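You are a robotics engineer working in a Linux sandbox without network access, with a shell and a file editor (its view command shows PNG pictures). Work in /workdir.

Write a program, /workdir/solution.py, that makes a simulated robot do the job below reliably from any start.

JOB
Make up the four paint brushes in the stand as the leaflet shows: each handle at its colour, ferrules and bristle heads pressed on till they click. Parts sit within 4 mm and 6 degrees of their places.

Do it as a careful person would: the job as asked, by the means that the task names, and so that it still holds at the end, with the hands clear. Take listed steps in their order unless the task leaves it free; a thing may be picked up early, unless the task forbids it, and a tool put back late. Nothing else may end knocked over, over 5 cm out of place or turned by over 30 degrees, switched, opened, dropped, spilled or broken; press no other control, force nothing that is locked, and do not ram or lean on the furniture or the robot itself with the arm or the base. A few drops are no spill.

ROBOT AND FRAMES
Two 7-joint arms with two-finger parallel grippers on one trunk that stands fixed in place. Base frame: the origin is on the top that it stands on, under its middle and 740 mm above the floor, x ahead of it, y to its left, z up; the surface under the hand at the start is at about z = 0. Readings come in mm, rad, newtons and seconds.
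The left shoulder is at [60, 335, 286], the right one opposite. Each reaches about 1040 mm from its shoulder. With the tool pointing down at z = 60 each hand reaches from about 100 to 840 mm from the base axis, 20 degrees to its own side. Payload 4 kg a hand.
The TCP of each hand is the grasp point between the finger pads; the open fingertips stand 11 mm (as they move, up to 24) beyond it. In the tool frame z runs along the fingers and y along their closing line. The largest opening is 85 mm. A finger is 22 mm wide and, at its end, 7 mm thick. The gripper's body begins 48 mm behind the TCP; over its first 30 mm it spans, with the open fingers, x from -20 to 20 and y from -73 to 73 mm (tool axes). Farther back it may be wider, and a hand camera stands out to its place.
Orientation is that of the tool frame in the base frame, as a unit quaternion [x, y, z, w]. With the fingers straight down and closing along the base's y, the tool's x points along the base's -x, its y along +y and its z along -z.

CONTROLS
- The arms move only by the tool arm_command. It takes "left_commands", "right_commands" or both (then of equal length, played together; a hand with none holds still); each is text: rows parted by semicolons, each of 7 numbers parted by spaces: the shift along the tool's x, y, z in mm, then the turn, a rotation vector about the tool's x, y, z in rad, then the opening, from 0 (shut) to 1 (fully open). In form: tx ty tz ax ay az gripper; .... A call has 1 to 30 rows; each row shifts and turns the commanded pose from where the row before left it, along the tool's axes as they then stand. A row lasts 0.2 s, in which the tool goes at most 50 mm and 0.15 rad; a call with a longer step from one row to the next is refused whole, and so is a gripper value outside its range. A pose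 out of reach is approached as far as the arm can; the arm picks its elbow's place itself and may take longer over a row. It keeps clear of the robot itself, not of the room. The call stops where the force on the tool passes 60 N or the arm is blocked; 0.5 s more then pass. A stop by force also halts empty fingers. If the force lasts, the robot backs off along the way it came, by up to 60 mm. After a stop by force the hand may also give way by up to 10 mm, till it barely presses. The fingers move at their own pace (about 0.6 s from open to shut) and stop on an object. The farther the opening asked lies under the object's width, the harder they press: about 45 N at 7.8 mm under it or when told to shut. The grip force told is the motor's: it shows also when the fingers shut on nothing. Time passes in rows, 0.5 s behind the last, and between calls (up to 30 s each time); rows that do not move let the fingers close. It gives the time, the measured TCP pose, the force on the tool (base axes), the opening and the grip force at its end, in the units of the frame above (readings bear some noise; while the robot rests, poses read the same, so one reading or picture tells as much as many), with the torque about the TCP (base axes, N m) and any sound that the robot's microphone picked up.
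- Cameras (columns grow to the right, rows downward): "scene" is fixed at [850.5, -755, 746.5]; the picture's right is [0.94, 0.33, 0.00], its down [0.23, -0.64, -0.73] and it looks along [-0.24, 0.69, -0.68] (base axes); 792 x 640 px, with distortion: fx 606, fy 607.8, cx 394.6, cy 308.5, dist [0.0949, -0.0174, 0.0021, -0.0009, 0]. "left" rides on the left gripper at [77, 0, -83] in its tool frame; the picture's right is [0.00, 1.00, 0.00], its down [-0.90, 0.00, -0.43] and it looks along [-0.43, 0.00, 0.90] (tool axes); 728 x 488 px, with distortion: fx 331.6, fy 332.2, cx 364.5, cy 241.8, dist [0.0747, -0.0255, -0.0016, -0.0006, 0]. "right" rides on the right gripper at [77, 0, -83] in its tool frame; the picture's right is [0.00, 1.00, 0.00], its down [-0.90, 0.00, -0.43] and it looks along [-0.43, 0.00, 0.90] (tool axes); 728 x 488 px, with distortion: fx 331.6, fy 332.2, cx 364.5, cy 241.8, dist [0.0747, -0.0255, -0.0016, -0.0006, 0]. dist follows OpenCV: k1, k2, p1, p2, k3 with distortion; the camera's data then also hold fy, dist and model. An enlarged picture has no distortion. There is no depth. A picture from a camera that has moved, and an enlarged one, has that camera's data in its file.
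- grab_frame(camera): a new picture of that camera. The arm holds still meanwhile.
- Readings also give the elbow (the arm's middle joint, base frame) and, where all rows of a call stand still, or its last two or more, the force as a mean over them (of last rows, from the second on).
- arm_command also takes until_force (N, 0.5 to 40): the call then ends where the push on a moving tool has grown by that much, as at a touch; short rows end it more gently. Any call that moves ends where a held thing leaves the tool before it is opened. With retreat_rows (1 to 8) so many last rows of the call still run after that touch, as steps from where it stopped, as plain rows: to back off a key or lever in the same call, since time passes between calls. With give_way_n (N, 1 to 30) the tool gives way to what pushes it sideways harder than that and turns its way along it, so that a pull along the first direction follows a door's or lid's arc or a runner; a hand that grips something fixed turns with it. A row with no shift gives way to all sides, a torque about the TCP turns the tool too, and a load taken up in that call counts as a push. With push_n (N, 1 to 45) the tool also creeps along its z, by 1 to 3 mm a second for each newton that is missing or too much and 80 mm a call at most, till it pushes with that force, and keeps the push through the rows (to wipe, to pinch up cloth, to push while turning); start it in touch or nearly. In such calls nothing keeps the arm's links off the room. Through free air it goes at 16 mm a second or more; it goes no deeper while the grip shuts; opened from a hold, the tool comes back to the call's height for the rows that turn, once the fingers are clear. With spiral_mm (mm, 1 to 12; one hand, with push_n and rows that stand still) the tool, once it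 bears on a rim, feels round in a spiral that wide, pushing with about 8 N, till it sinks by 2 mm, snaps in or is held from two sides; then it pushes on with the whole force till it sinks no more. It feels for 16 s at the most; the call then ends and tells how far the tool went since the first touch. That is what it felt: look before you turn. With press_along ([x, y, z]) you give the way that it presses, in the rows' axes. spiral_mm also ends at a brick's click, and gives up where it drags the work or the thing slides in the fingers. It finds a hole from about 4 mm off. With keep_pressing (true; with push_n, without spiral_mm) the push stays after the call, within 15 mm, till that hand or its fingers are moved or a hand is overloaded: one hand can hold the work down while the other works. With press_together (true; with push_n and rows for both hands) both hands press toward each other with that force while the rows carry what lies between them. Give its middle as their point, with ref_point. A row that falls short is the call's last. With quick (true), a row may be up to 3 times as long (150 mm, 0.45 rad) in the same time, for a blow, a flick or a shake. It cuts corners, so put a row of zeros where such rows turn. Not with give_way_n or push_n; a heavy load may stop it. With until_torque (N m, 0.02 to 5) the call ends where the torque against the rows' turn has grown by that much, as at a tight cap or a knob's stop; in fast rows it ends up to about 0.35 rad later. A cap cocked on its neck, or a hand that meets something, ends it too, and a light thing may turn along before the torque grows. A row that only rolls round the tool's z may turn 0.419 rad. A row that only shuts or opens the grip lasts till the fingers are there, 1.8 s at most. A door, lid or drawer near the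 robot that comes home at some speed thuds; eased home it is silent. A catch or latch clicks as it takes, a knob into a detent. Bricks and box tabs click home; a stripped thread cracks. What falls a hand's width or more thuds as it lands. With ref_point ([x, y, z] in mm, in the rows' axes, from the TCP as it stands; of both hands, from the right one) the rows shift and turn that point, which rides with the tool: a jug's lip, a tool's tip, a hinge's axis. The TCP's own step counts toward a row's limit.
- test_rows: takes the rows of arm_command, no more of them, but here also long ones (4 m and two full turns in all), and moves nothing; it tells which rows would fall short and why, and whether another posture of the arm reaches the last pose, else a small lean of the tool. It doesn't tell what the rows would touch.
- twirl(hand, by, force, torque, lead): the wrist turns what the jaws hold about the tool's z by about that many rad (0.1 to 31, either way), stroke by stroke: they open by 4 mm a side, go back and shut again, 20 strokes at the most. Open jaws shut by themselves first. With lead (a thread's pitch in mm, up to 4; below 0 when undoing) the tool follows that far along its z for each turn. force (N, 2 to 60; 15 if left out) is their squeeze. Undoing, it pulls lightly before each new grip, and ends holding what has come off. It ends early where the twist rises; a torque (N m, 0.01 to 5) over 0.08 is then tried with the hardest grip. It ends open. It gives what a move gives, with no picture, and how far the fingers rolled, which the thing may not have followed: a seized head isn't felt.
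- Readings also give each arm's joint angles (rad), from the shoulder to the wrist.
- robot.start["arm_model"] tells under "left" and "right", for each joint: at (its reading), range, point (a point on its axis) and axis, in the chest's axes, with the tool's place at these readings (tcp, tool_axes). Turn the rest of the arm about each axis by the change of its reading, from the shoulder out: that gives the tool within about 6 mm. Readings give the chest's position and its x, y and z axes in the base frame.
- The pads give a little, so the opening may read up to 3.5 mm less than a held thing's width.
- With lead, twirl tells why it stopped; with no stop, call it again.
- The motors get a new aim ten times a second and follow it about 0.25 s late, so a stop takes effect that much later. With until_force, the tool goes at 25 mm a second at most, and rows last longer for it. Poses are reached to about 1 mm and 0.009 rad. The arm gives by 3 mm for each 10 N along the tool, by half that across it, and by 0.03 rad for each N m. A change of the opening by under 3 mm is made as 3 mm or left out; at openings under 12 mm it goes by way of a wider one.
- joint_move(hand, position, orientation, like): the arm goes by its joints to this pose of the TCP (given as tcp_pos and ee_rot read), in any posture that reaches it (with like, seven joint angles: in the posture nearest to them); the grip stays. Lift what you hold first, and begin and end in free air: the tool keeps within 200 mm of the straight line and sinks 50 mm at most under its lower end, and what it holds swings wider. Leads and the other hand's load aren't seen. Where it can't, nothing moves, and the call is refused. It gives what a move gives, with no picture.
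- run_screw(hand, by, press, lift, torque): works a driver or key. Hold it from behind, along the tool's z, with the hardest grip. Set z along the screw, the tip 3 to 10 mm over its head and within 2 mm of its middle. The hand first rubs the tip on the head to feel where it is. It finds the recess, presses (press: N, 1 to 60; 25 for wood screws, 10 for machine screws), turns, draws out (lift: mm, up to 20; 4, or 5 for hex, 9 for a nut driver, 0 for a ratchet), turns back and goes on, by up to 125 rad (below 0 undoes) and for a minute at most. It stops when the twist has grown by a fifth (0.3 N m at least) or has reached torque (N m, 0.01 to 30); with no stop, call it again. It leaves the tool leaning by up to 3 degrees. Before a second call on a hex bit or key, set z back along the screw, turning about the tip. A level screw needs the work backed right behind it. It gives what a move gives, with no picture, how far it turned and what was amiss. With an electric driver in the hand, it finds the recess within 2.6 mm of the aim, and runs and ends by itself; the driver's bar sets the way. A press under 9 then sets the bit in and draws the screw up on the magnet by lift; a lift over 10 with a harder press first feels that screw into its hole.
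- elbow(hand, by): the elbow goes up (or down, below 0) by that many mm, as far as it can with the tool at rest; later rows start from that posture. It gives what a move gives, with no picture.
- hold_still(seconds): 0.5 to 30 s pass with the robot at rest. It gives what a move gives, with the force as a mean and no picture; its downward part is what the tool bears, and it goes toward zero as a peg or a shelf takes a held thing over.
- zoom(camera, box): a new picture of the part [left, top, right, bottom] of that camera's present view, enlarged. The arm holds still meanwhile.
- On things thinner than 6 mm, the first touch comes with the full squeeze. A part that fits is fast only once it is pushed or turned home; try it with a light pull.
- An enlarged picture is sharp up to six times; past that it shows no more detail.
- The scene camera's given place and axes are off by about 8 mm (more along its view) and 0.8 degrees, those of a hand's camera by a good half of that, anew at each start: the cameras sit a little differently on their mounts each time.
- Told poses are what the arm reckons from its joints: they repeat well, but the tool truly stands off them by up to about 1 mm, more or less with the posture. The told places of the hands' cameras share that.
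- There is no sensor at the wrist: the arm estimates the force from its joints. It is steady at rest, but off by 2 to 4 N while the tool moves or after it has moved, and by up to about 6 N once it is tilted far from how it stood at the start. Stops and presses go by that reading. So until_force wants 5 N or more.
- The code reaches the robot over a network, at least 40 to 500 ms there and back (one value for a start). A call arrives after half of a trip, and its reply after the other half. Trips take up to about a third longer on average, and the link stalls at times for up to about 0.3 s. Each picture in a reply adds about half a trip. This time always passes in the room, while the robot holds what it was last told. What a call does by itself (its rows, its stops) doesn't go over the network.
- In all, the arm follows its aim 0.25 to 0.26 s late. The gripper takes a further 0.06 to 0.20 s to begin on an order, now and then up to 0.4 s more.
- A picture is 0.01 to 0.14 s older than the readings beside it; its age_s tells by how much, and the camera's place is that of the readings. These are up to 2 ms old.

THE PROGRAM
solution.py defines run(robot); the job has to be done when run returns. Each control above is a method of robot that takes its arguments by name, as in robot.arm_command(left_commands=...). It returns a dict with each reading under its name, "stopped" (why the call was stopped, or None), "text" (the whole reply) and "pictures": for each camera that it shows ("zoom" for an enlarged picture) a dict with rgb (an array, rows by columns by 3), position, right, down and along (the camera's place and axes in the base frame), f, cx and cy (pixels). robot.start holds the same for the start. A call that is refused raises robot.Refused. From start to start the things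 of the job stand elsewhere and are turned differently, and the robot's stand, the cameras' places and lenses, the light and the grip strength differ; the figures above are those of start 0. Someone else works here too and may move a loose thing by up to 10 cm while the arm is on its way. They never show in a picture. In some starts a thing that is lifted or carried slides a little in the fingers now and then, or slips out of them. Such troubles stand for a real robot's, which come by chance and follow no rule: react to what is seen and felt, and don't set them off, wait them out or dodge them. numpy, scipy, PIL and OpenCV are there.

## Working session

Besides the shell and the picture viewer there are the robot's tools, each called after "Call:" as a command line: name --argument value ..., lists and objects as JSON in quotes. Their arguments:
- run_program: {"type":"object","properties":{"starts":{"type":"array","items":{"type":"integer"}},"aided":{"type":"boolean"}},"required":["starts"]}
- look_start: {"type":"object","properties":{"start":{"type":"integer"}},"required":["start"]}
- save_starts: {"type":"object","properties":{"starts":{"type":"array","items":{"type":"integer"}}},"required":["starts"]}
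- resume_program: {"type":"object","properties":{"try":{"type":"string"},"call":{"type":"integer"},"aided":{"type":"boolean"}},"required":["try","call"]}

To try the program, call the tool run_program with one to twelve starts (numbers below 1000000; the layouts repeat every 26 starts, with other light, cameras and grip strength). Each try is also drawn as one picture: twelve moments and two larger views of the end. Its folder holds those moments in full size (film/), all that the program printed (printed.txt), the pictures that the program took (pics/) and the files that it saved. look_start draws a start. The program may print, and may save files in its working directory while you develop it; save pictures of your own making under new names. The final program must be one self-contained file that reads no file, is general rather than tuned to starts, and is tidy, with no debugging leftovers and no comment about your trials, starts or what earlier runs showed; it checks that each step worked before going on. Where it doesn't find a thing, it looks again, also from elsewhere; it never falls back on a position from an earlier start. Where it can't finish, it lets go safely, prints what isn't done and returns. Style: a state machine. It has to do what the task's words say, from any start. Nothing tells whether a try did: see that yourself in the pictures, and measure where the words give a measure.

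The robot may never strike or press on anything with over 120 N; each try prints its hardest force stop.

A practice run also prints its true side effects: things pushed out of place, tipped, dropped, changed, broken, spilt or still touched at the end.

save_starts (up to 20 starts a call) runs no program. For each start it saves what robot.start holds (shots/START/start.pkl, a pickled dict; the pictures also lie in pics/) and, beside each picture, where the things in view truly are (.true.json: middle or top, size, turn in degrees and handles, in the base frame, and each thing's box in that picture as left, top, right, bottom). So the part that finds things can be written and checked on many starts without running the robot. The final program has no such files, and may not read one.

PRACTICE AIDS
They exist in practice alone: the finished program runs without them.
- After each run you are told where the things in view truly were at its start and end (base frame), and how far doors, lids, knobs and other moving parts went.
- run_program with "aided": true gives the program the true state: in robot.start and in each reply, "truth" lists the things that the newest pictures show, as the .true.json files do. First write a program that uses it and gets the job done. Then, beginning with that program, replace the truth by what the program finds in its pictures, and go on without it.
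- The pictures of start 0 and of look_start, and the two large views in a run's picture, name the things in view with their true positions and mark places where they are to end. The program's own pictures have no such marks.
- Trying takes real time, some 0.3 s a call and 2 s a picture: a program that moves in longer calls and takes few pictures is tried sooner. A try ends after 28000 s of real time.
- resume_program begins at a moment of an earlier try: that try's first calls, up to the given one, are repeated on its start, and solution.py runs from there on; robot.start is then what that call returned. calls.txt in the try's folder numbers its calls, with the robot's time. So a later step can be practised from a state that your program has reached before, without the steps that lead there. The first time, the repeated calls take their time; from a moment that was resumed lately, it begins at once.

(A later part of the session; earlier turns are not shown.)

```bash
cd /workdir && cat src/c_vision.py
```

```text
# ---------------------------------------------------------------- seeing

DIRECTIONS = 8
COLOUR_AXES = np.array([[1 / 3, 1 / 3, 1 / 3], [1, -1, 0], [0, 1, -1]], np.float32)
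LOOK_TABLE = np.array(list(LOOKS.values()), np.float32)


def likeness(colours, looks):
    off = (colours - LOOK_TABLE[looks, 0]) / LOOK_TABLE[looks, 1]
    return 1 / (1 + (np.einsum("...k,...k->...", off, off) / 3.5) ** 2)


class View:
    """An undistorted picture with its camera's pose, true to `doubt` mm, and what stands in the way."""

    def __init__(self, picture, camera_pose, blockers, tint=0.0, doubt=0.01):
        self.rgb, self.f = picture["rgb"], picture["f"]
        self.centre = np.array([picture["cx"], picture["cy"]])
        self.size = np.array(self.rgb.shape[1::-1])
        self.pose, self.blockers, self.doubt = camera_pose, blockers, doubt
        self.colours = cv2.transform(np.log(self.rgb.astype(np.float32) + 12), COLOUR_AXES) - np.float32(tint)
        self.tint, self.serial = tint, DEV.pics  #DEV

    def behind(self, boxes):
        """The same view with more things in the way."""
        view = copy.copy(self)
        view.blockers += boxes
        return view

    @property
    def eye(self):
        return self.pose[:3, 3]

    @cached_property
    def sketch(self):
        """Byte maps for the coarse search: one for each look, then edges by their direction."""
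        smooth = cv2.GaussianBlur(self.colours, (0, 0), 0.7)
        maps = [(255 * likeness(smooth, k)).astype(np.uint8) for k in range(len(LOOKS))]
        dx, dy = cv2.Sobel(smooth, -1, 1, 0) / 3, cv2.Sobel(smooth, -1, 0, 1) / 3
        doubled = np.einsum("ijk,ijk->ij", dx - dy, dx + dy) + 2j * np.einsum("ijk,ijk->ij", dx, dy)
        contrast = np.maximum(np.sqrt(np.abs(doubled)) - 0.04, 0)
        strength, direction = contrast / (contrast + 0.1), np.angle(-doubled)
        tolerance = max(1.0, 1.7 * self.f * abs(self.pose[2, 2]) / self.eye[2])
        disc = cv2.getStructuringElement(cv2.MORPH_ELLIPSE, (2 * round(tolerance) + 1,) * 2)
        for k in range(DIRECTIONS):
            along = strength * np.maximum(np.cos(direction - np.float32(2 * np.pi * k / DIRECTIONS)), 0) ** 2
            maps.append((255 * cv2.GaussianBlur(cv2.dilate(along, disc), (0, 0), tolerance / 2)).astype(np.uint8))
        return np.array(maps)

    def on_level(self, pixels, height):
        """The points at this height that the pixels show."""
        rays = np.c_[(pixels - self.centre) / self.f, np.ones(len(pixels))] @ self.pose[:3, :3].T
        return self.eye + rays * (height - self.eye[2]) / np.minimum(rays[:, 2:], -1e-3)

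    def project(self, points):
        """Pixels and depths."""
        local = (points - self.eye) @ self.pose[:3, :3]
        depth = np.maximum(local[..., 2], 1.0)
        return local[..., :2] / depth[..., None] * self.f + self.centre, depth

    def shows(self, points, border=3):
        pixels, _ = self.project(points)
        inside = ((pixels > border) & (pixels < self.size - 1 - border)).all(1)
        return inside & ~self.blockers.hide(points, self.eye)

    def sample(self, pixels, blur):
        grid = np.clip(pixels.reshape(len(pixels), -1, 2), 0, self.size - 1)
        left, top = np.maximum(grid.min((0, 1)) - 3 * blur, 0).astype(int)
        right, bottom = (grid.max((0, 1)) + 3 * blur + 2).astype(int)
        image = cv2.GaussianBlur(self.colours[top:bottom, left:right], (0, 0), blur)
        grid = (grid - (left, top)).astype(np.float32)
        values = cv2.remap(image, grid, None, cv2.INTER_LINEAR, borderMode=cv2.BORDER_REPLICATE)
        return values.reshape(*pixels.shape[:-1], 3)


def shown_lengths(edges, eye):
    """How much of each edge shows, in mm, from an eye given in the edges' frame."""
    sight = unit(eye[..., None, :] - edges["middle"])
    facing = (np.einsum("efi,...ei->...ef", edges["faces"], sight) > 0).sum(-1)
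    lengths = 2 * norm(cross(edges["half"], sight), axis=-1)
    return np.choose(facing, (0, 1, edges["crease"])) * edges["weight"] * lengths * (lengths > 1)


BINS = 20
OFFSETS = np.arange(-BINS, BINS + 1)
PULL = np.exp(-0.5 * ((OFFSETS[:, None] - OFFSETS) / 2.5) ** 2)


def visible_edges(shape, place, view):
    """The shape's edges that the view shows, each with the weight that it deserves there."""
    eye = moved(inv(place), view.eye)
    edges = shape.edges.copy()
    edges["weight"] = shown_lengths(edges, eye)
    edges = edges[edges["weight"] > 0]
    edges = edges[view.shows(moved(place, edges["middle"])) & ~shape.core.hide(edges["middle"], eye)]
    sight = unit(eye - edges["middle"])
    if shape.shiny:
        # Upright tin mirrors the board and barely shows; tin that faces up stands out by its hue.
        lit = ((edges["faces"] @ place[2, :3] > 0.6) & (np.einsum("efi,ei->ef", edges["faces"], sight) > 0)).any(1)
        edges["weight"][~lit] *= 0.3
        edges["gain"][lit] = (0.15, 1, 1)
    # Edges that fall together in the picture share their weight.
    across = unit(cross(edges["half"], sight))
    apart = edges["middle"][None] - edges["middle"][:, None]
    crowd = (across @ across.T) ** 8 * np.exp(-(np.einsum("ijk,ik->ij", apart, across) / 1.3) ** 2
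                                              - (np.einsum("ijk,ik->ij", apart, cross(across, sight)) / 4) ** 2)
    edges["weight"] = edges["weight"] ** 2 / (crowd @ edges["weight"])
    return edges, across


def edge_samples(shape, place, pivot_z, view, reach):
    """What the picture shows across each visible edge, within `reach` mm of it.

    Returns per edge: its weight; its outward way; how it moves with a step about the pivot;
    for each offset the place and the strength of the picture's edge that draws it from there;
    and how it moves with a sideways slip of the camera.
    """
    edges, across = visible_edges(shape, place, view)
    if not len(edges):
        return None
    pitch = reach / BINS
    grid = (edges["middle"][:, None, None] + edges["half"][:, None, None] * np.linspace(-0.8, 0.8, 5)[:, None, None]
            + across[:, None, None] * (np.arange(-BINS - 2, BINS + 3) * pitch)[:, None])
    pixels, depth = view.project(moved(place, grid))
    pixel_pitch = pitch * view.f / depth.mean()
    blur = max(0.8, 0.6 * pixel_pitch)
    profile = view.sample(pixels, blur).mean(1) * edges["gain"][:, None]
    profile = gaussian_filter1d(profile, max(0.3, 0.45 / pixel_pitch), axis=1, mode="nearest")
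    slope = norm(profile[:, 2:] - profile[:, :-2], axis=2) * max(1.0, 1.8 / pixel_pitch)
    before, here, after = slope[:, :-2], slope[:, 1:-1], slope[:, 2:]
    contrast = np.maximum(here - 0.025, 0) * (here > before) * (here >= after)
    strength = contrast / (contrast + 0.07)
    exact = (OFFSETS + 0.5 * (after - before) / np.maximum(2 * here - before - after, 1e-6)) * pitch
    drawn_by = (strength[:, None] * PULL).argmax(2)
    outward = across * np.sign((across * (edges["middle"] - shape.height / 2 * Z)).sum(1, keepdims=True))
    return (edges["weight"], outward, np.c_[across, cross(edges["middle"] - pivot_z * Z, across)],
            np.take_along_axis(exact, drawn_by, 1), np.take_along_axis(strength, drawn_by, 1),
            across @ place[:3, :3].T @ view.pose[:3, :2])


def colour_match(shape, place, views):
    """How well the shape's visible faces have their looks, from 0 to 1."""
    points, normals = moved(place, shape.patches["place"]), shape.patches["normal"] @ place[:3, :3].T
    upward, sideways = shape.patches["looks"].T
    looks = np.where(normals[:, 2] > 0.6, upward, sideways)
    matches = [[0.6]]
    for view in views:
        shown = (looks >= 0) & ((unit(view.eye - points) * normals).sum(1) > 0.2) & view.shows(points)
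        if shown.any():
            matches.append(likeness(view.sample(view.project(points[shown])[0], 0.8), looks[shown]))
    return np.concatenate(matches).mean()


@dataclass
class Fit:
    """A fitted pose. seen and matched are lengths of edge; firmness is the matched share on the worst side."""
    shape: Shape
    pose: np.ndarray
    seen: float = 0.0
    matched: float = 0.0
    firmness: float = 0.0
    colour: float = 0.0
    covariance: np.ndarray = None
    discount: float = 0.0

    def boxes(self):
        return self.shape.body.at(self.pose)

    @property
    def share(self):
        return self.matched / max(self.seen, 40.0)

    @property
    def outline(self):
        return (self.share + self.firmness) / 2

    @property
    def merit(self):
        return (2 * self.outline + self.colour) / 3 - self.discount


def fit(shape, guess, views, slack, reach, pivot_z=None):
    """The pose within about `reach` of the guess at which the shape's edges lie best on the views'.

    slack holds the standard deviations of the guess, about the point pivot_z on its axis.
    Many random starts run downhill at once; each view may slip sideways by its doubt.
    """
    random = np.random.default_rng(0)
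    pivot_z = shape.height / 2 if pivot_z is None else pivot_z
    slack = np.r_[slack, np.repeat([view.doubt for view in views], 2)]
    prior, state, place = np.diag(slack ** -2.0), np.zeros(len(slack)), guess
    edge_per_reading = 4.0
    grain = np.median([norm(view.eye - guess[:3, 3]) / view.f for view in views] or [1.0])
    sharpest = np.hypot(0.35, 0.9 * grain)
    for reach, starts in ((reach, 200), (min(reach, 4.0), 60), (2.0, 1)):
        samples = []
        for k, view in enumerate(views):
            slip = shift(*view.pose[:3, :2] @ state[6 + 2 * k:8 + 2 * k])
            if found := edge_samples(shape, slip @ place, pivot_z, view, reach):
                samples.append((*found[:-1], np.kron(np.eye(len(views))[k], found[-1])))
        if not samples:
            return Fit(shape, guess)
        weights, outward, moves, targets, strengths, slips = map(np.concatenate, zip(*samples))
        moves, readings, rows = np.c_[moves, slips], weights / edge_per_reading, np.arange(len(weights))
        scatter = inv(moves.T * weights @ moves / weights.sum() / (0.3 * reach) ** 2 + prior)
        steps = random.normal(size=(starts, len(slack))) @ np.linalg.cholesky(scatter).T
        steps *= (np.linspace(0, 1, starts) ** 0.3 / np.maximum(1, np.abs(steps @ moves.T).max(1) / reach))[:, None]
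        for width in np.geomspace(*np.maximum(sharpest, (0.25 * reach, 0.07 * reach)), 8):
            offsets = steps @ moves.T
            bins = np.clip(np.rint(offsets * BINS / reach), -BINS, BINS).astype(int) + BINS
            misses = targets[rows, bins] - offsets
            holds = readings * strengths[rows, bins] * np.exp(-0.5 * (misses / width) ** 2)
            scores = holds.sum(1) - 0.5 * (((steps + state) / slack) ** 2).sum(1)
            kept = np.argsort(-scores)[:max(1, int(0.75 * len(steps)))]
            steps, holds, misses = steps[kept], holds[kept], misses[kept]
            information = moves.T * holds[:, None] @ moves / width ** 2 + prior
            pull = (holds * misses) @ moves / width ** 2 - (steps + state) @ prior
            steps += np.linalg.solve(information, pull[..., None])[..., 0]
        state += steps[0]
        place = guess @ shift(z=pivot_z) @ from_step(state[:6]) @ shift(z=-pivot_z)
    matched = holds[0] * edge_per_reading
    sides = np.maximum(np.c_[outward, -outward], 0) ** 4
    return Fit(shape, place, weights.sum(), matched.sum(), ((matched @ sides + 6) / (weights @ sides + 10)).min(),
               colour_match(shape, place, views), inv(information[0])[:6, :6])


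def templates(shape, places, view):
    """For each pose, the pixels at which the shape shows, the sketch's map for each of them, and their weights."""
    eyes = (inv(places) @ np.r_[view.eye, 1])[:, :3]
    lengths = shown_lengths(shape.edges, eyes).cumsum(1)
    picks = (lengths[:, None] < (np.linspace(0.01, 0.99, 40) * lengths[:, -1:])[..., None]).sum(2)
    edges = shape.edges[picks]
    looks = np.where(places[:, 2, :3] @ shape.patches["normal"].T > 0.6, *shape.patches["looks"].T)
    spots = np.broadcast_to(shape.patches["place"], (*looks.shape, 3))
    ends = np.concatenate([edges["middle"], spots, edges["middle"] + edges["half"]], 1)
    ends = view.project(ends @ places[:, :3, :3].transpose(0, 2, 1) + places[:, None, :3, 3])[0]
    directions = np.rint(np.angle((ends[:, -40:] - ends[:, :40]) @ (1, 1j)) / np.pi * DIRECTIONS).astype(int)
    shown = ((unit(eyes[:, None] - spots) * shape.patches["normal"]).sum(2) > 0.2) & (looks >= 0)
    weights = np.c_[np.full(picks.shape, 0.65 / 40), 0.35 * shown / np.maximum(shown.sum(1, keepdims=True), 1)]
    return ends[:, :-40], np.c_[len(LOOKS) + directions % DIRECTIONS, np.maximum(looks, 0)], np.float32(weights / 255)


def coarse_poses(shape, rest, view, allowed, count):
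    """The likeliest (score, pose) pairs of a shape that rests in this way."""
    spot = moved(rest.pose, rest.spot)
    pixels = np.argwhere(view.sketch[LOOK_NAMES.index(rest.look)] > 110)[:, ::-1]
    seeds = view.on_level(pixels, spot[2])
    _, chosen = np.unique(seeds[:, :2] // 3 @ (1, 1e4), return_index=True)
    chosen = chosen[allowed(seeds[chosen])]
    chosen = chosen[view.shows(seeds[chosen])]
    pixels, seeds = pixels[chosen], seeds[chosen]
    turned = np.array([turn(Z, yaw) @ shift(*-spot) @ rest.pose for yaw in rest.yaws])
    tiles = seeds[:, :2] // 60 @ (1, 1e4)
    scores = np.zeros((len(seeds), len(turned)))
    for tile in np.unique(tiles):
        inside = tiles == tile
        if inside.sum() < 3:
            continue
        middle = seeds[inside].mean(0)
        ends, layers, weights = templates(shape, shift(*middle) @ turned, view)
        offsets = np.rint(ends - view.project(middle)[0]).astype(int)
        row = (1, view.size[0])
        cells = (pixels[inside] @ row)[:, None, None] + (offsets @ row + layers * view.size.prod())
        scores[inside] = np.einsum("syp,yp->sy", view.sketch.take(cells, mode="clip"), weights)
    found = []
    while len(found) < count and scores.max(initial=0) > 0.45:
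        seed, yaw = np.unravel_index(scores.argmax(), scores.shape)
        found.append((scores[seed, yaw], shift(*seeds[seed]) @ turned[yaw]))
        scores[norm(seeds - seeds[seed], axis=1) < 15] = 0
    return found


def fit_tumbled(shape, guess, views):
    """Fit a part that lies near the guess at any slant: a swarm of poses closes in on the views' sketches."""
    random, middle = np.random.default_rng(0), shift(z=shape.height / 2)
    places = (guess @ middle)[None]
    views = [view for view in views if view.shows(shape.body.at(guess).corners(3)).mean() > 0.5]
    for size in np.geomspace(1, 0.06, 8) if views else ():
        steps = random.normal(size=(900, 6)) * size * spread(10, 24)
        moves = np.tile(np.eye(4), (len(steps), 1, 1))
        moves[:, :3, :3], moves[:, :3, 3] = Rotation.from_rotvec(steps[:, 3:]).as_matrix(), steps[:, :3]
        places = np.r_[places, random.choice(places, len(moves)) @ moves]
        scores = np.zeros(len(places))
        for view in views:
            pixels, layers, weights = templates(shape, places @ inv(middle), view)
            pixels = np.clip(np.rint(pixels), 0, view.size - 1).astype(int)
            scores += (view.sketch[layers, pixels[..., 1], pixels[..., 0]] * weights).sum(1)
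        places = places[np.argsort(-scores)[:30]]
    return replace(fit(shape, places[0] @ inv(middle), views, spread(3, 6), 5), discount=0.08)


POOR_MERIT, FAIR_MERIT, SURE_MERIT = 0.41, 0.55, 0.71


def resting_poses(shape, place, ground):
    """The poses close to this one in which the shape lies still on the ground, a function for heights."""
    middle = moved(place, shape.height / 2 * Z)
    up = max((*place[:3, :3].T, *-place[:3, :3].T), key=lambda axis: axis[2])
    level = turn_onto(up, Z) @ shift(*-middle) @ place
    points = moved(level, shape.body.corners(9))
    supports = ground(points + middle)
    flat = np.r_[Z, points[:, 2].min() - np.percentile(supports, 30, method="lower")]
    planes = np.vstack([ConvexHull(np.c_[points[:, :2], supports - points[:, 2]]).equations, flat])
    planes = planes[planes[:, 2] > 0.75]
    balances = np.array([(0, 0), (4, 0), (-4, 0), (0, 4), (0, -4)])
    heights = -(balances @ planes[:, :2].T + planes[:, 3]) / planes[:, 2]
    heights[:, -1] = np.inf
    planes = np.vstack([planes[heights.argmin(1)], flat])
    distinct = [plane for k, plane in enumerate(planes)
                if (norm((planes[:k] - plane) * (25, 25, 0, 1), axis=1) > 1.5).all()]
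    return [shift(*middle[:2], -plane[3] / plane[2]) @ turn_onto(Z, plane[:3]) @ level for plane in distinct]


def resting_slack(place, along, about, height, tilt):
    upright = np.arange(3) == np.abs(place[2, :3]).argmax()
    return spread(np.where(upright, height, along), np.where(upright, about, tilt))


def fit_resting(shape, guess, views, ground, reach=8):
    """Fit a loose part: as it would rest on the ground, or else, at a discount, leaning on something."""
    fits = []
    for place in resting_poses(shape, guess, ground):
        play = (0.3, 0.3) if np.abs(place[2, :3]).max() > 0.999 else (1.0, 2.0)
        fits.append(fit(shape, place, views, resting_slack(place, reach / 2, reach, *play), reach))
    best = max(fits, key=lambda found: found.merit)
    if best.merit < SURE_MERIT:
        leaning = replace(fit(shape, guess, views, spread(4, 9), reach), discount=0.05)
        best = max(best, leaning, key=lambda found: found.merit)
    return best


def search(shapes, views, ground, allowed, known):
    """Find one loose part for each entry of `shapes`, outside the known boxes; returns the fits of those that show."""
    views = [view.behind(known.grown(1)) for view in views]
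    fits, claims, sure, all_guesses = [], [], [], []

    def wanted(shape, rivals):
        return sum(rival.shape is shape for rival in rivals) < shapes.count(shape)

    def taken(rivals):
        return known + Boxes.union(rival.boxes() for rival in rivals)

    def vacant(shape, place, rivals):
        return wanted(shape, rivals) and shape.body.at(place).gap(taken(rivals)) > -4

    def unexplained(points):
        return allowed(points) & (ground(points) >= storey) & ~taken(sure).grown(2).hide(points, view.eye)

    def worth_trying(guesses, most, rise):
        """The best guesses that are free when raised by so much; a part may prove wider than it was taken for."""
        tries = dict.fromkeys(shapes, 0)
        for _, shape, place in sorted(guesses, key=lambda guess: -guess[0]):
            rivals = [claim for claim in sure if claim.shape.width >= shape.width or claim.shape.height != shape.height]
            if tries[shape] < most and vacant(shape, shift(z=rise) @ place, rivals):
                tries[shape] += 1
                yield shape, place

    def weigh(found):
        found.discount += 0.3 * max(0, 1 - found.seen / (1.6 * (found.shape.width + found.shape.height)))
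        fits.append(found)
        claims.clear()
        for rival in sorted(fits, key=lambda rival: -rival.merit):
            if rival.merit > FAIR_MERIT and vacant(rival.shape, rival.pose, claims):
                claims.append(rival)
        sure[:] = [claim for claim in claims if claim.merit > SURE_MERIT]

    for storey, view in itertools.product((0, STAND_TOP - BOARD_TOP), views):
        rests = [(shape, replace(rest, pose=shift(z=storey) @ rest.pose))
                 for shape in dict.fromkeys(shapes) if wanted(shape, sure) for rest in shape.rests]
        guesses = [(score, shape, place) for shape, rest in rests
                   for score, place in coarse_poses(shape, rest, view, unexplained, 25)]
        all_guesses += guesses
        for shape, place in worth_trying(guesses, 6, 0):
            weigh(fit_resting(shape, place, views, ground))
    for shape, place in worth_trying(all_guesses, 16, 15):
        weigh(fit_tumbled(shape, place, views))
    search.fits = fits  #DEV
    return claims


def groove_sign(shape, place, views):
    """Above 0 if a ferrule shows its two grooves at its top end, below 0 if at the other."""
    xs = np.linspace(-0.4, 0.4, 17) * shape.width
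    zs = np.r_[GROOVES, shape.height - GROOVES][:, None] + np.linspace(-2.4, 2.4, 17)
    total = 0.0
    for view in views:
        eye = moved(inv(place), view.eye) - shape.height / 2 * Z
        face = np.sign(eye[1]) * shape.body.halves[0, 1]
        points = moved(place, np.stack(np.broadcast_arrays(xs[:, None, None], face, zs), -1))
        columns = view.shows(points[:, :, 8].reshape(-1, 3)).reshape(len(xs), -1).all(1)
        if abs(unit(eye)[1]) > 0.25 and columns.sum() >= 3:
            brightness = view.sample(view.project(points[columns])[0], 0.6)[..., 0].mean(0)
            ridges = np.abs(2 * brightness[:, 5:-5] - brightness[:, :-10] - brightness[:, 10:]).max(1)
            top, bottom = ridges[:2].min(), ridges[2:].min()
            total += (top - bottom) / (top + bottom + 0.05)
    return total


def sight_stand(view):
    """The stand's fit in one view, or None."""
    guesses = coarse_poses(STAND, STAND.rests[0], copy.copy(view), lambda points: norm(points, axis=1) < 1100, 3)
    fits = [fit(STAND, guess, [view], spread(8, 1), 12, STAND_TOP) for _, guess in guesses]
    fits = [found for found in fits if found.outline > 0.55 and found.colour > 0.4 and found.seen > 400]
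    return max(fits, key=lambda found: found.matched, default=None)


def sight_leaflet(view, board):
    """The fit of the leaflet behind the board, or None."""
    def behind(points):
        return (np.abs(moved(inv(board), points)[:, :2] - (-200, 0)) < (90, 250)).all(1)

    guesses = coarse_poses(LEAFLET, replace(LEAFLET.rests[0], pose=board), view, behind, 4)
    fits = [fit(LEAFLET, guess, [view], spread((8, 8, 1), (0.2, 0.5, 2)), 14) for _, guess in guesses]
    fits = [found for found in fits if found.merit > SURE_MERIT and found.seen > 600]
    return max(fits, key=lambda found: found.matched, default=None)


def levelled(stand):
    """The level pose of the stand that has its top's middle where this one has it."""
    return frame(Z, stand[:3, 1], moved(stand, STAND_TOP * Z) * (1, 1, 0))


def solve_mounts(sightings, guess):
    """The stand's pose and each camera's true pose in its told frame, from (camera, view, fit) sightings."""
    cameras = list(dict.fromkeys(camera for camera, _, _ in sightings))
    top = shift(z=STAND_TOP)
    arm_error = np.diag(spread(0.35, 0.06) ** 2)
    whiteners = [np.linalg.cholesky(inv(found.covariance + arm_error)).T for _, _, found in sightings]

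    def unpack(numbers):
        stand, *errors = map(from_step, numbers.reshape(-1, 6))
        return guess @ stand, dict(zip(cameras, errors))

    def residuals(numbers):
        stand, errors = unpack(numbers)
        misses = [whitener @ to_step(inv(stand @ top) @ view.pose @ errors[camera] @ inv(view.pose) @ found.pose @ top)
                  for whitener, (camera, view, found) in zip(whiteners, sightings)]
        slack = np.r_[spread((50, 50, 0.7), (0.06, 0.06, 10)), np.tile(spread(5, 0.4), len(cameras))]
        return np.concatenate([numbers / slack, *misses])

    plain = least_squares(residuals, np.zeros(6 + 6 * len(cameras))).x
    return unpack(least_squares(residuals, plain, loss="cauchy", f_scale=2.5).x)


class Camera:
    """A camera, fixed or on an arm. error is its true pose in its told frame; tint is the board's colour in it."""

    def __init__(self, robot, name, arm=None):
        self.robot, self.name, self.arm = robot, name, arm
        self.lens = robot.start["pictures"][name]
        self.mount = inv(self.carrier) @ self.told_pose(self.lens)
        self.error = np.eye(4)
        self.board_colours = [(5.05, 0.14, 0.31)]

    @staticmethod
    def told_pose(picture):
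        return frame(picture["along"], picture["down"], picture["position"])

    @property
    def tint(self):
        return np.median(self.board_colours, axis=0)

    @property
    def carrier(self):
        return self.arm.tool if self.arm else np.eye(4)

    @property
    def pose(self):
        return self.carrier @ self.mount @ self.error

    def look(self, blockers, points=None, doubt=0.01):
        """A view of the points, or of all that the camera takes in; None if they hardly show."""
        size = np.array(self.lens["rgb"].shape[1::-1])
        low, high = np.zeros(2), size
        if points is not None:
            local = moved(inv(self.pose), points)
            slopes = local[:, :2] / np.maximum(local[:, 2:], 1)
            square = np.minimum((slopes ** 2).sum(1, keepdims=True), 1.8)
            stretch = 1 + self.lens["dist"][0] * square + self.lens["dist"][1] * square ** 2
            pixels = slopes * stretch * self.lens["f"] + (self.lens["cx"], self.lens["cy"])
            if (((pixels > 0) & (pixels < size)).all(1) & ~blockers.hide(points, self.pose[:3, 3])).mean() < 0.15:
                return None
            low, high = np.maximum(pixels.min(0) - 8, 0), np.minimum(pixels.max(0) + 8, size)
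        reply = self.robot.zoom(camera=self.name, box=[int(value) for value in (*low, *high)])
        dev_picture(self, reply)  #DEV
        picture = reply["pictures"]["zoom"]
        return View(picture, self.told_pose(picture) @ self.error, blockers, self.tint, doubt)
```

```bash
cd /workdir && cat src/e_bench.py
```

```text
# ---------------------------------------------------------------- what is known of the bench

HALF_ROLL = turn(Z, 180)


class Bench:
    """The arms, the cameras and where everything was last seen.

    leaflet is the room to leave for the leaflet, in the board's frame: wherever it may be, until it is located.
    """

    def __init__(self, robot):
        self.arms = [Arm(robot, "left"), Arm(robot, "right")]
        self.scene = Camera(robot, "scene")
        self.cameras = [arm.camera for arm in self.arms] + [self.scene]
        self.parts = make_parts()
        self.board = self.stand = None
        self.leaflet = LEAFLET_ZONE
        self.calibrated = False

    def other(self, arm):
        return self.arms[arm is self.arms[0]]

    def loose_parts(self):
        return [part for part in self.parts if not part.seated and all(arm.load is not part for arm in self.arms)]

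    def due_parts(self):
        """The parts that the leaflet's present step still needs."""
        wanted = [part for part in self.parts if not part.seated and not part.skipped]
        return [part for part in wanted if part.kind is wanted[0].kind]

    def place_of(self, part):
        """Where the part belongs when its brush stands straight."""
        return self.stand @ shift(0, SOCKETS[part.colour] + part.offset, part.level) @ turn(Z, 90)

    def seat_of(self, part):
        """Where the part sits home as its carrier now stands."""
        return part.carrier.pose @ shift(part.offset, 0, part.kind.seat) if part.carrier else self.place_of(part)

    def seat_gap(self, part):
        return (inv(self.seat_of(part)) @ part.pose)[2, 3]

    def supports(self):
        return (TABLE + BOARD + RACK).at(self.board) + STAND.body.at(self.stand)

    def fixtures(self):
        """What the arms' links must clear; until the stand is found, that is anything low."""
        if self.board is None:
            return MAST + Boxes.of((120, 1100, -900, 900, 0, 280))
        return MAST + (self.leaflet + WALLS).at(self.board) + self.supports()

    def part_boxes(self, *but):
        return Boxes.union(part.boxes() for part in self.parts if part.pose is not None and part not in but)

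    def brush_boxes(self):
        return Boxes.union(part.boxes() for part in self.parts if part.seated)

    def obstacles(self, *but):
        """What a hand must clear, the other arm and the given parts aside."""
        return self.fixtures() + ARM_FEET + self.part_boxes(*but)

    def ground(self, points):
        boxes = self.supports()
        local = np.einsum("pbi,bij->pbj", points[:, None] - boxes.middles, boxes.axes)
        over = (np.abs(local[..., :2]) < boxes.halves[:, :2]).all(2)
        return (over * (points[:, 2:] - local[..., 2] + boxes.halves[:, 2])).max(1)

    def on_table(self, points):
        front, along, _ = moved(inv(self.board), points).T
        return (front > -190) & (front < 270) & (np.abs(along) < 600)

    def patch(self, front, along, half_depth, half_length):
        """A flat region of the board."""
        slab = Boxes.of((-half_depth, half_depth, -half_length, half_length, BOARD_TOP, 30))
        return slab.at(self.board @ shift(front, along))

    def joint_region(self, part):
        """The region round a held part's lower end and what it goes onto."""
        if part.carrier:
            return Boxes.of((-part.carrier.shape.width / 2, part.carrier.shape.width / 2, -9, 9, -25, 20)).at(
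                self.place_of(part) @ shift(-part.offset)).grown(10) + part.boxes().grown(10)
        return Boxes.of((-90, 90, -30, 30, 30, 50)).at(self.place_of(part)) + part.boxes().grown(8)

    def look(self, camera, region=None, doubt=0.01, bare=False):
        """One camera's view of a region, given as boxes; if bare, only the arms count as in the way."""
        blockers = Boxes.union(arm.own_blockers() if arm is camera.arm else arm.boxes() for arm in self.arms)
        if self.calibrated and not bare:
            blockers += (RACK.grown(-0.7) + self.leaflet).at(self.board) + STAND.core.at(self.stand)
        return camera.look(blockers, region and region.corners(4), doubt)

    def meeting_views(self, giver):
        """Views of a load from both hands, the taker's trusted most; the scene's too if they see it edge-on."""
        region = giver.load.boxes().grown(14)
        views = [self.look(self.other(giver).camera, region, 0.2), self.look(giver.camera, region, 0.9)]
        if abs(giver.grip[1, 1]) > 0.9:
            views.append(self.look(self.scene, region.grown(40), 0.9))
        return [view for view in views if view]

    def views(self, region, arm=None, count=2):
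        """Views of a region: the working arm's, which is trusted most, and those of other cameras."""
        views = []
        for camera in sorted(self.cameras, key=lambda camera: (camera.arm is not arm, camera.arm is not None)):
            if len(views) < count and (view := self.look(camera, region, 0.2 if arm and camera.arm is arm else 0.9)):
                views.append(view)
        return views

    def balance(self, camera, view):
        """Learn from a new view how the board looks to its camera, and take that cast out of the view."""
        spots = moved(self.board, list(itertools.product((-75, 65, 90), range(-200, 201, 20), [BOARD_TOP])))
        spots, old_tint = spots[view.shows(spots)], camera.tint
        if len(spots):
            camera.board_colours.extend(view.sample(view.project(spots)[0], 2) + old_tint)
            view.colours += np.float32(old_tint - camera.tint)

    def sighting(self, camera, margin):
        """(camera, view, fit) of the stand, sought within a margin round its known place; or None."""
        view = self.look(camera, STAND.body.at(self.stand).grown(margin), bare=True)
        if view and not self.calibrated:
            self.balance(camera, view)
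        found = view and sight_stand(view)
        return found and (camera, view, found)

    def calibrate_hands(self, sightings):
        self.stand, errors = solve_mounts(sightings, levelled(sightings[0][2].pose))
        self.board = self.stand
        for camera, error in errors.items():
            camera.error = camera.error @ error

    def calibrate_scene(self):
        """Make the scene camera see the stand where the hands' cameras do: roughly, then by the whole board."""
        def correct(camera, view, found):
            camera.error = camera.error @ inv(view.pose) @ self.stand @ inv(found.pose) @ view.pose

        if not (sighting := self.sighting(self.scene, 80)):
            raise Trouble("the stand does not show from the scene camera")
        correct(*sighting)
        regions = STAND.body.at(self.stand).grown(25), self.patch(65, 230, 200, 230), self.patch(65, -230, 200, 230)
        views = [view for region in regions if (view := self.look(self.scene, region, bare=True))]
        for view in views:
            self.balance(self.scene, view)
        found = fit(STAND, self.stand, views, spread(12, 1), 8, STAND_TOP)
        dev_fit("scene", None, found, views)  #DEV
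        if found.outline < 0.55:
            raise Trouble("the scene camera does not see the stand where the hands' cameras do")
        correct(self.scene, views[0], found)
        self.calibrated = True

    def locate_leaflet(self):
        view = self.look(self.scene, LEAFLET_ZONE.at(self.board).grown(40), bare=True)
        if found := view and sight_leaflet(view, self.board):
            self.leaflet = found.boxes().at(inv(self.board))
            dev_fit("leaflet", None, found, [view])  #DEV

    def forget(self, part):
        part.pose, part.seated, part.home = None, False, False

    def past_others(self, views, *parts):
        """The views with all parts but these counted as in the way."""
        return [view.behind(self.part_boxes(*parts).grown(-0.8)) for view in views]

    def note_grooves(self, part, views):
        """Turn a ferrule's pose over if its grooves show at the other end."""
        if part.kind is FERRULE:
            part.grooves += groove_sign(part.shape, part.pose, views)
            if part.grooves < 0:
                part.pose, part.grooves = part.pose @ shift(z=part.shape.height) @ turn(Y, 180), -part.grooves

    def track(self, part, views, reach=7):
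        """Renew a loose part's pose, or forget it if it is no longer there; a weak fit will do to confirm it."""
        views = self.past_others(views, part)
        found = fit_resting(part.shape, part.pose, views, self.ground, reach)
        dev_fit("track", part, found, views)  #DEV
        needed = POOR_MERIT if (distance(part.pose, found.pose) < (4, 3)).all() else FAIR_MERIT
        there = (found.merit > needed or found.outline > 0.52) and found.boxes().gap(self.part_boxes(part)) > -6
        part.pose = found.pose if there else None
        if there:
            self.note_grooves(part, views)
        return there

    def refresh(self, views):
        """Check the loose parts that the views show well, and search for those that are missing."""
        for part in self.loose_parts():
            if part.pose is not None:
                clear = [view for view in self.past_others(views, part)
                         if view.shows(part.boxes().grown(-2).corners(3)).mean() > 0.7]
                if clear and fit(part.shape, part.pose, clear, spread(0.7, 1), 3).merit < FAIR_MERIT + 0.05:
                    self.track(part, views)
        missing = [part for part in self.loose_parts() if part.pose is None]
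        for found in search([part.shape for part in missing], views, self.ground, self.on_table, self.part_boxes()):
            part = next(part for part in missing if part.shape is found.shape and part.pose is None)
            part.pose, part.grooves = found.pose, 0.1
            dev_fit("found", part, found, views)  #DEV
            self.note_grooves(part, self.past_others(views, part))

    def look_round(self, arm):
        """See what lies on the board round a hand, without moving."""
        front, along, _ = moved(inv(self.board), arm.tool[:3, 3])
        views = self.look(arm.camera, doubt=0.5), self.look(self.scene, self.patch(front, along, 170, 170), 0.9)
        self.refresh([view for view in views if view])

    def look_in_place(self, part):
        """See whether a lost part has dropped into its own place."""
        guess = self.place_of(part) @ shift(z=part.kind.entered / 2)
        views = self.past_others(self.views(part.shape.body.at(guess).grown(14), count=3), part)
        found = fit(part.shape, guess, views, spread((1, 1, 4), 2.5), 8, pivot_z=45 - part.level)
        dev_fit("inplace", part, found, views)  #DEV
        if found.merit > FAIR_MERIT:
            part.pose, part.seated = found.pose, True

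    def measure_grip(self, arm, views):
        """Renew where the load sits in the fingers, where it may have slid or swung; returns whether it showed."""
        part = arm.load
        views, grip = self.past_others(views, part), squared(part.shape, arm.grip)
        pads = shift(z=tip_reach(arm.opening) - 7)
        closing = np.abs(grip[1, :3]) > 0.7
        slack = spread(np.where(closing, 0.4, 3.0), np.where(closing, 4.0, 0.6))
        pivot_z = (inv(grip) @ pads)[2, 3]
        changes = [(abs(angle), pads @ turn(Y, angle) @ inv(pads)) for angle in np.linspace(-52.5, 52.5, 15)]
        changes += [(15, shift(x, 0, z)) for x, z in ((9, 0), (-9, 0), (0, 9), (0, -9))]
        changes += [(15, shift(*slide * unit(arm.down * (1, 0, 1)))) for slide in np.arange(LONGEST_SLIDE, 12, -6)]
        fits = []
        for size in sorted({size for size, _ in changes}):
            fits += [fit(part.shape, arm.tool @ change @ grip, views, slack, 8, pivot_z)
                     for its_size, change in changes if its_size == size]
            best = max(fits, key=lambda found: found.share - distance(found.pose, arm.tool @ grip).max() / 500)
            if best.share > 0.6:
                break
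        dev_fit("grip", part, best, views)  #DEV
        if best.merit < part.kind.least_merit - 0.02 * min(len(part.failures), 4):
            return False
        part.pose = best.pose
        self.note_grooves(part, views)
        arm.grip = inv(arm.tool) @ part.pose
        return True

    def measure_seated(self, part, views):
        """Renew the poses of a brush's parts from this one; the brush can lean in its socket."""
        found = fit(part.shape, self.place_of(part), self.past_others(views, part), spread(0.7, (1.5, 1.5, 2.5)), 8,
                    pivot_z=45 - part.level)
        dev_fit("seated", part, found, self.past_others(views, part))  #DEV
        if found.merit < POOR_MERIT:
            return False
        lean = found.pose @ inv(self.place_of(part))
        for mate in self.parts:
            if mate.seated and mate.colour == part.colour:
                mate.pose = lean @ self.place_of(mate)
        return True

    def measure_carrier(self, part, views):
        """Renew the pose of what a part goes onto; if it is not there, look for the stand again."""
        if part.carrier and self.measure_seated(part.carrier, views):
            return
        if not part.carrier:
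            found = fit(STAND, self.stand, self.past_others(views), spread(0.7, 0.1), 2.5, STAND_TOP)
            dev_fit("stand", None, found, self.past_others(views))  #DEV
            if found.firmness > 0.5:
                return
        self.follow_stand()

    def follow_stand(self):
        """See whether the stand has been moved; if so, its brushes went with it."""
        sighting = self.sighting(self.scene, 100)
        if not sighting or (distance(sighting[2].pose, self.stand) < (3, 1)).all():
            return False
        change = levelled(sighting[2].pose) @ inv(self.stand)
        self.stand = change @ self.stand
        for mate in self.parts:
            if mate.seated:
                mate.pose = change @ mate.pose
        return True
```

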